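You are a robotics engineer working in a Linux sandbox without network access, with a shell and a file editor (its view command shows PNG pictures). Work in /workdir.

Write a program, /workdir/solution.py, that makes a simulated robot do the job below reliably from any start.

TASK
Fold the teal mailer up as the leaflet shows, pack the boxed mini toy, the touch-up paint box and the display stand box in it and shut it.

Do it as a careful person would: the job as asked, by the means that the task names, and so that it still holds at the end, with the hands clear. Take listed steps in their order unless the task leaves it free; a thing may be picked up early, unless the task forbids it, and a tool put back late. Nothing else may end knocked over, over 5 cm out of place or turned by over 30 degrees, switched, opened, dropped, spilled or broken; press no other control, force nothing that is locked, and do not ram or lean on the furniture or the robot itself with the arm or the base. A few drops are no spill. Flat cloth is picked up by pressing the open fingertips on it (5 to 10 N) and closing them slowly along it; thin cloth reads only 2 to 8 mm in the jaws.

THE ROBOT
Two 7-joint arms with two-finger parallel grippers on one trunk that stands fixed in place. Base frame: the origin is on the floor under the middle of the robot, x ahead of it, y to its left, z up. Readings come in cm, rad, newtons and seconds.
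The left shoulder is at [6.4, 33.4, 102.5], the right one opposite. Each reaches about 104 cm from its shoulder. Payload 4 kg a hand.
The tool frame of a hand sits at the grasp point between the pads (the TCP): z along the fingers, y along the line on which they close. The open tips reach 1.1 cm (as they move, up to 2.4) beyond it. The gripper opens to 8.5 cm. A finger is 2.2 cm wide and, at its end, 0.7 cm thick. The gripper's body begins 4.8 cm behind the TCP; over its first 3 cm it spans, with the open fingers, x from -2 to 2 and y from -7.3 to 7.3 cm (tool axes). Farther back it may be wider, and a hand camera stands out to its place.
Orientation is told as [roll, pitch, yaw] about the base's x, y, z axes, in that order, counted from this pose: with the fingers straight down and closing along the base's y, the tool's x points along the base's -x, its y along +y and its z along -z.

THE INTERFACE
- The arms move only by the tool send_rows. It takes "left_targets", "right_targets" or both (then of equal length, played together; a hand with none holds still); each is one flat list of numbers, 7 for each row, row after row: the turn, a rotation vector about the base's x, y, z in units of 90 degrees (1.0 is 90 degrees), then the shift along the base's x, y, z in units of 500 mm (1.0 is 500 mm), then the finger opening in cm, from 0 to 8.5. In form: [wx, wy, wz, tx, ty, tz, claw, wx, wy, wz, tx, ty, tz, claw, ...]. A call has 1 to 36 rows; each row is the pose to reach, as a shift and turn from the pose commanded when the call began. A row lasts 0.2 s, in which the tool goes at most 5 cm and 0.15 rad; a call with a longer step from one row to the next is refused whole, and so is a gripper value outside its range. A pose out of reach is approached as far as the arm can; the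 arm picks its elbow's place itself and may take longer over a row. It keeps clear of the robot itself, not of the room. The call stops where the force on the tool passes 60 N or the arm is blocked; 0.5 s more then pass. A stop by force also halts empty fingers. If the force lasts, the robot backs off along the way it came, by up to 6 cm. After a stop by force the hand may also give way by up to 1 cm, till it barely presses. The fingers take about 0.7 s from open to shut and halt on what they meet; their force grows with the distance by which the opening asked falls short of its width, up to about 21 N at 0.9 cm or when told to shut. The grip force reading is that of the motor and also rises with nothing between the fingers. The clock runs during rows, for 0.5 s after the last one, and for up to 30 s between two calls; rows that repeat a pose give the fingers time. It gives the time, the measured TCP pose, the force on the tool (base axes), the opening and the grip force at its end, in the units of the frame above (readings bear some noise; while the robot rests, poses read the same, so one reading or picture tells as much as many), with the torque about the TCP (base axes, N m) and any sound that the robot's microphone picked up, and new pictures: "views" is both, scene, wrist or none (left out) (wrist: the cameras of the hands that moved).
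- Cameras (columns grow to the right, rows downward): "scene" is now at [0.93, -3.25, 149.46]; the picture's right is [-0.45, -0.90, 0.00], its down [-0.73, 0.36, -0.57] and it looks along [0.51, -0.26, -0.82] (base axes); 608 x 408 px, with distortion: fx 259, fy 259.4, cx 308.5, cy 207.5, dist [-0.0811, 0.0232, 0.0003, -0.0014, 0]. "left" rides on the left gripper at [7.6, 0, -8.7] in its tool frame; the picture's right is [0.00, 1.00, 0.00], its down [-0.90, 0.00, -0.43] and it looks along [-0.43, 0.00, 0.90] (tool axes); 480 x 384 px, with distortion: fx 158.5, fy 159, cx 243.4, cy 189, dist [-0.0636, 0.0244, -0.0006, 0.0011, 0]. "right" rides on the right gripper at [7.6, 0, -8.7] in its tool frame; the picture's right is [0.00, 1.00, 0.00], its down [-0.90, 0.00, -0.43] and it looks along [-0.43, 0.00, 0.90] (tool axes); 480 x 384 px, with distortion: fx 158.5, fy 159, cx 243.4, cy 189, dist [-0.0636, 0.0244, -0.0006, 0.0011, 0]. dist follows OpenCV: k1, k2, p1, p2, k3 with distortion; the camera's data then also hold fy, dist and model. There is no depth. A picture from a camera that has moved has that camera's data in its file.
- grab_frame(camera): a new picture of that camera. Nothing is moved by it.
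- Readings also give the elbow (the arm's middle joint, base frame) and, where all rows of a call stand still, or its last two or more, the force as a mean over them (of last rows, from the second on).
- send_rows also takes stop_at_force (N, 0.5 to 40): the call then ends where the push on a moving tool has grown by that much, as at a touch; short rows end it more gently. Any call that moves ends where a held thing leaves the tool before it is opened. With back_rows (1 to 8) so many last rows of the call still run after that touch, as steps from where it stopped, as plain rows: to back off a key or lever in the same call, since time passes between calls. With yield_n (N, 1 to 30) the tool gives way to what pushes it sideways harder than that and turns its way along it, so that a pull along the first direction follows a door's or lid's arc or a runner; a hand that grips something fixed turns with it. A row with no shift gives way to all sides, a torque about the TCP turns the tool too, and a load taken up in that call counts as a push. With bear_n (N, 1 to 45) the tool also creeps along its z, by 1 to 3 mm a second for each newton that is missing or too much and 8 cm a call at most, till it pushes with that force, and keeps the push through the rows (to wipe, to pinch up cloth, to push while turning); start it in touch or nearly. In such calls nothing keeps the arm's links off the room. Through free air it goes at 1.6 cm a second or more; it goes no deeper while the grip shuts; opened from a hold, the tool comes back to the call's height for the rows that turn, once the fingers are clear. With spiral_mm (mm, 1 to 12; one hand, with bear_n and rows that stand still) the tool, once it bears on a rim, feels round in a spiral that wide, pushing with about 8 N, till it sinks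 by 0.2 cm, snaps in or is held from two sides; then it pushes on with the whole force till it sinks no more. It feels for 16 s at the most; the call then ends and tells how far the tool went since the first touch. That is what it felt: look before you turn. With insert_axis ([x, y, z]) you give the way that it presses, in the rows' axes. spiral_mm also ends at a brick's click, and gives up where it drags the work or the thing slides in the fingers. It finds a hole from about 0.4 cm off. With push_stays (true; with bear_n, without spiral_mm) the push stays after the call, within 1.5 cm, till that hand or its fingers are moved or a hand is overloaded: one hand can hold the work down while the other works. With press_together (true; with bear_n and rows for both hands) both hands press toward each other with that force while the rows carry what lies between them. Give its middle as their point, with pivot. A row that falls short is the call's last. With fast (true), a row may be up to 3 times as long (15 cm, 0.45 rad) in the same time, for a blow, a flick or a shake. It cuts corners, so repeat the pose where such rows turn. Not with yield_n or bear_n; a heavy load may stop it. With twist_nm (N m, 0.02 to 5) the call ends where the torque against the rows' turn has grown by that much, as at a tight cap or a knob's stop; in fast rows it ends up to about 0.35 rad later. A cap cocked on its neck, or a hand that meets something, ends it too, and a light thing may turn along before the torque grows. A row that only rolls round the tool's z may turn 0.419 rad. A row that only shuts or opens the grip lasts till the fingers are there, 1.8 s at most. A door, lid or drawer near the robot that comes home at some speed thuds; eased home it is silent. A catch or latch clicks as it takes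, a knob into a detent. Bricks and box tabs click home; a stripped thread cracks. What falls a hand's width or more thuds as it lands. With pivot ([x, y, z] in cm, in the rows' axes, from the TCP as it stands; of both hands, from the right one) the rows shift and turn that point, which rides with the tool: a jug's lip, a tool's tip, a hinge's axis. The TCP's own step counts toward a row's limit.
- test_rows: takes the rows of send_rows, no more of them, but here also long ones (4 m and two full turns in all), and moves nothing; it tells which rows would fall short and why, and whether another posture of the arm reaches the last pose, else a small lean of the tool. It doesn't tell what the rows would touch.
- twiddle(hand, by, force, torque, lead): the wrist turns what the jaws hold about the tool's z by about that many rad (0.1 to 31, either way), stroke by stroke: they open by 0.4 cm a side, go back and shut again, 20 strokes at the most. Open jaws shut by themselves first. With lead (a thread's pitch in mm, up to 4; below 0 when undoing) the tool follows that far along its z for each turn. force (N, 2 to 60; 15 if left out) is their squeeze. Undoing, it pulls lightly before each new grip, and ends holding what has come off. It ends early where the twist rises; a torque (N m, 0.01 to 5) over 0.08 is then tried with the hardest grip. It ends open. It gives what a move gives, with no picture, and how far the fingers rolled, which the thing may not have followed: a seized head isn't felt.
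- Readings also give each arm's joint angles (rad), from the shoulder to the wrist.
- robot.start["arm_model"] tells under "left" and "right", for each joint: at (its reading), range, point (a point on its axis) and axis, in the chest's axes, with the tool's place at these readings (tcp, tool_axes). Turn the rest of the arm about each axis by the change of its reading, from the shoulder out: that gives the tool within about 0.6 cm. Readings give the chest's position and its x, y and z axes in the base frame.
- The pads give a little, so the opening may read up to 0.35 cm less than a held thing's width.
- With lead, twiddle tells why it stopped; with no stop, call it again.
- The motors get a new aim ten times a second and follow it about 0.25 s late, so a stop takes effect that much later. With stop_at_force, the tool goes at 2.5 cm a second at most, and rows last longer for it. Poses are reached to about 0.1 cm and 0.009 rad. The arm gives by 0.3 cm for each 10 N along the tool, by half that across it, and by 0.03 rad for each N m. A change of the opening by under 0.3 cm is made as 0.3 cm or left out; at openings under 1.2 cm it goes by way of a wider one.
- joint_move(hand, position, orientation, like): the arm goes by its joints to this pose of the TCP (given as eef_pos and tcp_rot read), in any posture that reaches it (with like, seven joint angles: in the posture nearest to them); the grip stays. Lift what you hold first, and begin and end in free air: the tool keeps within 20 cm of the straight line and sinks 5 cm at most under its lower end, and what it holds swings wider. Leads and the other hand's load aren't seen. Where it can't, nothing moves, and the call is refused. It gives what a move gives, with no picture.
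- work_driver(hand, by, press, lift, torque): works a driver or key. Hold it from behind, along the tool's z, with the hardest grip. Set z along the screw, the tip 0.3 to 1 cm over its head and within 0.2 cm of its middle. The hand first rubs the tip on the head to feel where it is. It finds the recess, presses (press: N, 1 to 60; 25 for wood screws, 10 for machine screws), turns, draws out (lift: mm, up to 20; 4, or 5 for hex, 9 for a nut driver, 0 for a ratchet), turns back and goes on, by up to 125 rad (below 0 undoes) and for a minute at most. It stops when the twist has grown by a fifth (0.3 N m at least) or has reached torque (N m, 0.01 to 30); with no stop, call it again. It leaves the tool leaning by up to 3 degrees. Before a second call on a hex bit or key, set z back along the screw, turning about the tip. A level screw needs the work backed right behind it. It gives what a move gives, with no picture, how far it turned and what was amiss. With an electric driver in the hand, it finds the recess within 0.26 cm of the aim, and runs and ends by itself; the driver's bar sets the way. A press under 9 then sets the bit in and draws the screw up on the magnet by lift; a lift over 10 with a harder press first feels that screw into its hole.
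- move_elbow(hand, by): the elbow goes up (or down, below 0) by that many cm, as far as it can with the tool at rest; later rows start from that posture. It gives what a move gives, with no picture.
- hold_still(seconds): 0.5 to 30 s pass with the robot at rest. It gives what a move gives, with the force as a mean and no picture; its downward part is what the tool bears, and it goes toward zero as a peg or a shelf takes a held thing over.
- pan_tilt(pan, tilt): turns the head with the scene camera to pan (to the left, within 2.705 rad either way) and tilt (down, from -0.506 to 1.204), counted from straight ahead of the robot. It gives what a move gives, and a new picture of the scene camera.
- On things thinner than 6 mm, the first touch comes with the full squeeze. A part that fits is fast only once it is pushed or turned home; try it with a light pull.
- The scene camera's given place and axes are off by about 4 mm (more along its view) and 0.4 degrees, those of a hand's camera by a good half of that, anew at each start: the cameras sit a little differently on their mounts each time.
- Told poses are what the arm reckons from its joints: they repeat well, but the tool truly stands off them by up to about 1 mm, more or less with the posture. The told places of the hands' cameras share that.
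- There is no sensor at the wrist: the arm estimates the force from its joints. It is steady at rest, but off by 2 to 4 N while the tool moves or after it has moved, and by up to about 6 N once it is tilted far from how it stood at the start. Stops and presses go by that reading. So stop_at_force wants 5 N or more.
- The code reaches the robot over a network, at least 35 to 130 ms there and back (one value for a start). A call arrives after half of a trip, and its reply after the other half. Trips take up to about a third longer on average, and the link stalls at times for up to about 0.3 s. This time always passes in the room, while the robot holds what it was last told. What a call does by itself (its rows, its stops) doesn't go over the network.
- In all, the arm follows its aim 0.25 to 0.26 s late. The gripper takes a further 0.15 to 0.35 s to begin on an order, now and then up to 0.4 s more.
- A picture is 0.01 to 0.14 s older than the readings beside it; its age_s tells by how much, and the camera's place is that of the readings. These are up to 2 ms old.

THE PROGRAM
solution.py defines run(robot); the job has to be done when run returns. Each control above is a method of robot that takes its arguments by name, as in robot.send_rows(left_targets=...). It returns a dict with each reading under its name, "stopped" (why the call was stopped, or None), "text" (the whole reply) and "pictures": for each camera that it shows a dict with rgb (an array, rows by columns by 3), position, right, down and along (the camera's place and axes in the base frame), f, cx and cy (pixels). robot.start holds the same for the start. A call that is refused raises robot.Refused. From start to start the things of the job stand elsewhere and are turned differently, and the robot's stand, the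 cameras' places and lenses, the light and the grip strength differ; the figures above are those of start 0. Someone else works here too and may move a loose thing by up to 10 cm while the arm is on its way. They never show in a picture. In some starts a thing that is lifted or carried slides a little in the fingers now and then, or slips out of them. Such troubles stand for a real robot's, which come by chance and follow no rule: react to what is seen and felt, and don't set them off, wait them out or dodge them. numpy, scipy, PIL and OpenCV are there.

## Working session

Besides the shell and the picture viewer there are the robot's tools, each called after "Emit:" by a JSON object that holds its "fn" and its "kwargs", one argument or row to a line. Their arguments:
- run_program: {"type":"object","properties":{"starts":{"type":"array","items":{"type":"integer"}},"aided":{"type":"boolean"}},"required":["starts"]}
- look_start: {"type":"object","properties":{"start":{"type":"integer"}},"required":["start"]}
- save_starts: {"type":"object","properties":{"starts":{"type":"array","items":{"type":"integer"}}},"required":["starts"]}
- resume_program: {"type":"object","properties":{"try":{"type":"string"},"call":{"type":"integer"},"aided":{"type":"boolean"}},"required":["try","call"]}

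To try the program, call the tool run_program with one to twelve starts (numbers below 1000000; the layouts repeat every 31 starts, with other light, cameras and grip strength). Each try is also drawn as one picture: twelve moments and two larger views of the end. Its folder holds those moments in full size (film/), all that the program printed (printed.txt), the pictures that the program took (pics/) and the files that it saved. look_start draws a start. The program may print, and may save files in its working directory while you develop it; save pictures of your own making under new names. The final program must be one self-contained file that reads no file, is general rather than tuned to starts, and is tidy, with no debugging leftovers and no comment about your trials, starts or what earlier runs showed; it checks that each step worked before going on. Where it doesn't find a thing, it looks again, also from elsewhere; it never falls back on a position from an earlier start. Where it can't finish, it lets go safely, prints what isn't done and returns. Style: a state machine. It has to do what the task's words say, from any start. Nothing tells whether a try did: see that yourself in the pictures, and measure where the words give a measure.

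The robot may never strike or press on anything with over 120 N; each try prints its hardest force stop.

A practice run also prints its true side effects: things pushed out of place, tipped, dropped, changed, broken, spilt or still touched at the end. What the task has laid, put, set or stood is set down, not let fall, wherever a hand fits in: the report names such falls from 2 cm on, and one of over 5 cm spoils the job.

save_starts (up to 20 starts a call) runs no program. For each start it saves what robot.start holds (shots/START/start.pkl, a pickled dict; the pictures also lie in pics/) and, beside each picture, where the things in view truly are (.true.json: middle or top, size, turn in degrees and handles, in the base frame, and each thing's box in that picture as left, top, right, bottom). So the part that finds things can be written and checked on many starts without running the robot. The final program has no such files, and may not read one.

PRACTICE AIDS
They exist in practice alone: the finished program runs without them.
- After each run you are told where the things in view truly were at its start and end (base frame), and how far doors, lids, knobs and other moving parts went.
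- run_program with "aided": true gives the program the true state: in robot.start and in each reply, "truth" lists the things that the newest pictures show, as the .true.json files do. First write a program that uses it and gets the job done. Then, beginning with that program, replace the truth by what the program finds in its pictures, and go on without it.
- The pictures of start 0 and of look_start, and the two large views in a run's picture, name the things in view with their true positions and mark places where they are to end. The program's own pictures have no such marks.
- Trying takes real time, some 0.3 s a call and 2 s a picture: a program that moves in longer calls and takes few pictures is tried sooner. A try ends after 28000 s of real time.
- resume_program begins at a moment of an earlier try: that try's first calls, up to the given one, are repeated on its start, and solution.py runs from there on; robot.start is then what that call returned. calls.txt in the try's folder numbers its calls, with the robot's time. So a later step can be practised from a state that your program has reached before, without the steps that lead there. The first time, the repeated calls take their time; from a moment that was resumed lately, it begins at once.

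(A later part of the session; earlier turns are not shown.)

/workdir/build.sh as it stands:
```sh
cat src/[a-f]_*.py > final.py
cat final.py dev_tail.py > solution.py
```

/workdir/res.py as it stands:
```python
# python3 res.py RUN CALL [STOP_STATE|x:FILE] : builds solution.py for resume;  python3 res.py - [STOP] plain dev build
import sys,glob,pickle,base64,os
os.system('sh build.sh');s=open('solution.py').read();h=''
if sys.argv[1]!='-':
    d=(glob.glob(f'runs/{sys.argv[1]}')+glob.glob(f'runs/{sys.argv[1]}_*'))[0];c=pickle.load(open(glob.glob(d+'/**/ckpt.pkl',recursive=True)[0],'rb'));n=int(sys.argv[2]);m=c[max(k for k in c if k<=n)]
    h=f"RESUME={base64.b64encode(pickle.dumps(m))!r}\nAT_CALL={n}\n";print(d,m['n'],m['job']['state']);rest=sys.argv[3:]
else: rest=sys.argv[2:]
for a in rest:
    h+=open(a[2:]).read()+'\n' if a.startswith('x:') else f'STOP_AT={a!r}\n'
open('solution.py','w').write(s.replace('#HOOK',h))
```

```bash
cd /workdir && python3 res.py - && time OMP_NUM_THREADS=1 python3 smoke.py 4 2>&1 | tail -15; cat mock.py | head -150
```

```text
pack: the touch-up paint box has moved
The mailer is folded, packed and shut.
4 calls 258 cpu 51s {'survey': 1, 'clear the way': 2, 'overhang': 2, 'back crease': 2, 'front wall': 2, 'work place': 2, 'back wall': 2, 'ears': 3, 'side walls': 3, 'pack': 5, 'lid place': 1, 'wings': 3, 'flap': 2, 'shut': 2}
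import sys,pickle,json,numpy as np
src=open('solution.py').read();G={};exec(src,G);exec(open('geo.py').read(),G)
globals().update({k:G[k] for k in 'A Rot rot rpy Arm tip hand_dist hand_points card_clear Rz'.split()})
def seg(a,b,n=10): return a+(b-a)*np.linspace(0,1,n)[:,None]
class Mock:
    class Refused(Exception): pass
    def __init__(s,n):
        st=pickle.load(open(f'shots/{n}/start.pkl','rb'));T={}
        for c in ['scene','left','right']:
            for t in json.load(open(f'shots/{n}/pics/000_{c}.true.json'))['things']: T[t['name']]=t
        s.T=T;st['truth']=list(T.values());s.start=st;s.s=dict(st);s.arm={h:Arm(st,h) for h in('left','right')};s.n=0;s.ang={};s.name=''
        s.cmd={h:(A(st[h+'_eef_pos']),rot(st[h+'_tcp_rot'])) for h in s.arm}
    def place(s,c,yaw): s.T['teal mailer']['centre']=list(c);s.T['teal mailer']['yaw']=yaw
    def set(s,h,p,R,q0):
        q,e=s.arm[h].ik(p,R,q0);s.cmd[h]=(p,R)
        w=[]
        if e>5e-3: w.append(f'err {e:.3f}')
        if np.abs(q-q0).max()>3: w.append('wrap')
        if np.abs(q[[0,2,4,6]]).max()>3.0: w.append('lim')
        s.s[h+'_joint angles']=list(q.round(3));s.s[h+'_eef_pos']=list(p);s.s[h+'_tcp_rot']=list(rpy(R));return w,q
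    def hand(s,h):
        p,R=s.cmd[h];w=s.s[h+'_gripper_width'];return p+R[:,2]*tip(min(w,8.5)),R,w
    def links(s,h):
        P=s.arm[h].fk(A(s.s[h+'_joint angles']))[2];return np.vstack([seg(P[1],P[3]),seg(P[3],P[5])])
    def gap(s):
        l,r=s.hand('left'),s.hand('right');a,b=s.links('left'),s.links('right')
        nm,d=hand_dist(*l,hand_points(*r))
        return min((d.min(),'hands '+nm[d.argmin()]),(hand_dist(*l,b)[1].min()-5.5,'lhand-rarm'),(hand_dist(*r,a)[1].min()-5.5,'rhand-larm'),(np.linalg.norm(a[:,None]-b,axis=2).min()-11,'arms'))
    def send_rows(s,**k):
        s.n+=1;c0=dict(s.cmd);told=set();g=(9,);cc=(9,)
        rows={h:A(k[h+'_targets']).reshape(-1,7) for h in s.arm if k.get(h+'_targets') is not None}
        m=s.T['teal mailer'];F=Rz(m['yaw']);o=A(m['centre'][0],m['centre'][1],74)
        for i in range(len(next(iter(rows.values())))):
            for h,r in rows.items():
                p,R=c0[h];x=r[i]
                w,q=s.set(h,p+x[3:6]*50,Rot.from_rotvec(x[:3]*np.pi/2).as_matrix()@R,A(s.s[h+'_joint angles']));s.s[h+'_gripper_width']=x[6]
                if w and h not in told: print('MOCK',s.name,'call',s.n,h,'row',i,w,q.round(2));told.add(h)
                if s.ang is not None and not s.moving:
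                    p,R,w=s.hand(h);cc=min(cc,card_clear(F.T@(p-o),F.T@R,w,s.ang)+(h,i))
            g=min(g,s.gap()+(i,))
        if g[0]<1.5: print('MOCK',s.name,'call',s.n,'gap %.1f'%g[0],g[1:])
        if cc[0]<.3 and cc[2]!='table': print('MOCK',s.name,'call',s.n,'card %.1f'%cc[0],cc[1:])
        return dict(s.s)
    moving=False
    def joint_move(s,hand,position,orientation,like=None):
        s.n+=1;w,q=s.set(hand,A(position),rot(orientation),A(like if like else s.s[hand+'_joint angles']))
        if w: print('MOCK jm',hand,w,q.round(2))
        return dict(s.s)
    def __getattr__(s,n): return lambda **k: dict(s.s)
G['Bot'].show=lambda s,t:None
G['MOCK']=True
G['run'](Mock(int(sys.argv[1])))
real	0m51.487s
user	0m50.991s
sys	0m1.061s
```

```bash
cd /workdir; ls runs | tail -12; cat lg.py; cat mock2.py
```

```text
040_start0
040_start21
041_start21
042_start21
043_start21
044_start0
044_start1
044_start2
044_start3
044_start4
044_start5
045_start4
# python3 lg.py RUN [from to]  : state summary, or calls in range
import sys,glob,re
for r in sys.argv[1].split(','):
    d=(glob.glob(f'runs/{r}')+glob.glob(f'runs/{r}_*'))[0];L=open(d+'/log.txt').read().splitlines();print('#',d)
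    if len(sys.argv)==2:
        for l in L:
            if not l.startswith('  ') or ('stopped' in l and not re.search(r'>lift .*held thing',l)) or 'REFUSED' in l or l.startswith('  File'): print(re.sub(r' err\[-?0.[0-2] -?0.[0-2]\] -?0.\d| fit0.9\d| [fb]e[RL]=0/-\d+| t[RL]=90/8\d|; the commanded.*| t\d+(?= M)','',l)[:170])
    else:
        a,b=int(sys.argv[2]),int(sys.argv[3]);n=0
        for l in L:
            m=re.match(r'  (\d+) ',l)
            if m: n=int(m[1])
            if a<=n<=b and ('stand_by' not in l or 'stopped' in l or len(sys.argv)>4): print(re.sub(r'^(  \d+ )\w+>?',r'\1',l).replace('approach>travel','go')[:190])
# offline kinematic run of the job with ideal vision/physics:  python3 mock2.py 0 1 2 ...
import sys,pickle,json,time,glob,numpy as np
np.set_printoptions(suppress=True,linewidth=200,precision=1)
for f in sorted(glob.glob('src/[a-f]_*.py')): exec(compile(open(f).read(),f,'exec'))
def start(n):
    st=pickle.load(open(f'shots/{n}/start.pkl','rb'));T={}
    for c in['scene','left','right']:
        for t in json.load(open(f'shots/{n}/pics/000_{c}.true.json'))['things']: T[t['name']]=t
    return st,T
quiet=print
class Robot:
    class Refused(Exception): pass
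    def __init__(s,n):
        s.start,s.T=start(n);s.s=dict(s.start,text='');s.arm={h:Arm(s.start,h) for h in HAND.values()};s.n=0;s.rows=0;s.warn={}
        s.cmd={h:(vec(s.start[h+'_eef_pos']),tool_axes(s.start[h+'_tcp_rot'])) for h in s.arm}
    def hand(s,h):
        p,R=s.cmd[h];w=min(8.5,s.s[h+'_gripper_width']);return Pose(p+R[:,2]*tip_length(w),R,w)
    def tell(s,kind,val):
        import traceback
        who='>'.join(x.name for x in traceback.extract_stack()[:-2] if x.name not in('run','<module>','go','move','main','grip') and x.filename!='mockjob.py')[:60]
        k=(who,kind);s.warn[k]=min(s.warn.get(k,99),val)
    def send_rows(s,**k):
        s.n+=1;c0=dict(s.cmd);rows={h:vec(k[h+'_targets']).reshape(-1,7) for h in s.arm if h+'_targets' in k}
        import traceback
        free=any(x.name in('travel','make_way') for x in traceback.extract_stack());job=s.job
        sc=job.scenery(getattr(job,'picking',None)) if free and job.frame else None
        for h,r in rows.items():
            d=np.diff(np.vstack([np.zeros(7),r]),axis=0)
            if length(d[:,3:6]).max()*50>5: s.tell('STEP',0)
        for i in range(len(next(iter(rows.values())))):
            s.rows+=1
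            for h,r in rows.items():
                p,R=c0[h];x=r[i];s.cmd[h]=p+x[3:6]*50,Rotation.from_rotvec(x[:3]*np.pi/2).as_matrix()@R;s.s[h+'_gripper_width']=x[6]
                q,e=s.arm[h].inverse(s.hand(h),s.s[h+'_joint angles']);s.s[h+'_joint angles']=q
                s.s[h+'_eef_pos']=s.cmd[h][0];s.s[h+'_tcp_rot']=Rotation.from_matrix(s.cmd[h][1]@READING_AXES).as_euler('xyz')
                if e>6e-3: s.tell(h[0]+' ik',-e*30)
                for j in(0,2,4,6):
                    if abs(q[j])>3.03: s.tell(h[0]+f' j{j+1}',3.05-abs(q[j]))
                if job.table:
                    g=job.table.gap(hand_points(s.hand(h))).min()
                    if g<.5: s.tell(h[0]+' leaflet',g)
                    g=job.table.gap(s.arm[h].links(q)).min()-5.5
                    if g<.5: s.tell(h[0]+' arm-leaflet',g)
                if sc is not None:
                    g=hand_gap(s.hand(h),sc)
                    if g<.15: s.tell(h[0]+' scenery',g)
            l,r=s.hand('left'),s.hand('right');a,b=(s.arm[h].links(s.s[h+'_joint angles']) for h in('left','right'))
            g=min(hand_gap(l,hand_points(r).reshape(-1,3)),hand_gap(l,b)-5.5,hand_gap(r,a)-5.5,length(a[:,None]-b).min()-11)
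            if g<1: s.tell('hands',g)
        return dict(s.s)
    def __getattr__(s,n): return lambda **k: dict(s.s)
class MHands(Hands):
    def unwind(s,side,pose):
        h=HAND[side];s.robot.job.note.append('U'+h[0]);s.readings[h+'_joint angles']=s.robot.s[h+'_joint angles']=s.arms[side].inverse(s.robot.hand(h),s.arms[side].inverse(s.robot.hand(h),EASY_POSTURE)[0])[0]
    def force(s,side): return vec(0,0,20)
    def grip(s,side,w):
        Hands.grip(s,side,w);return w+.9 if w>1 else .3+.4*(s.sent[side].p[2]<76.5)
    def read(s,side,name):
        v=Hands.read(s,side,name);return v+.9 if name=='gripper_width' and s.robot.job.carried else v
exec(compile(open('mockjob.py').read(),'mockjob.py','exec'))
def main(n):
    r=Robot(n);j=r.job=MJob(r);j.hands=MHands(r);t0=time.time();j.note=[]
    j.run();print(n,f'calls {r.n} rows {r.rows} cpu {time.time()-t0:.0f}s',*j.note)
    for kind in sorted({k[1] for k in r.warn}):
        w=sorted((v,k[0]) for k,v in r.warn.items() if k[1]==kind);print('     ',kind,'; '.join('%s %.1f'%(b,a) for a,b in w[:2]),f'+{len(w)-2}'*(len(w)>2))
    return j
if __name__=='__main__':
    for n in sys.argv[1:]: main(int(n))
```

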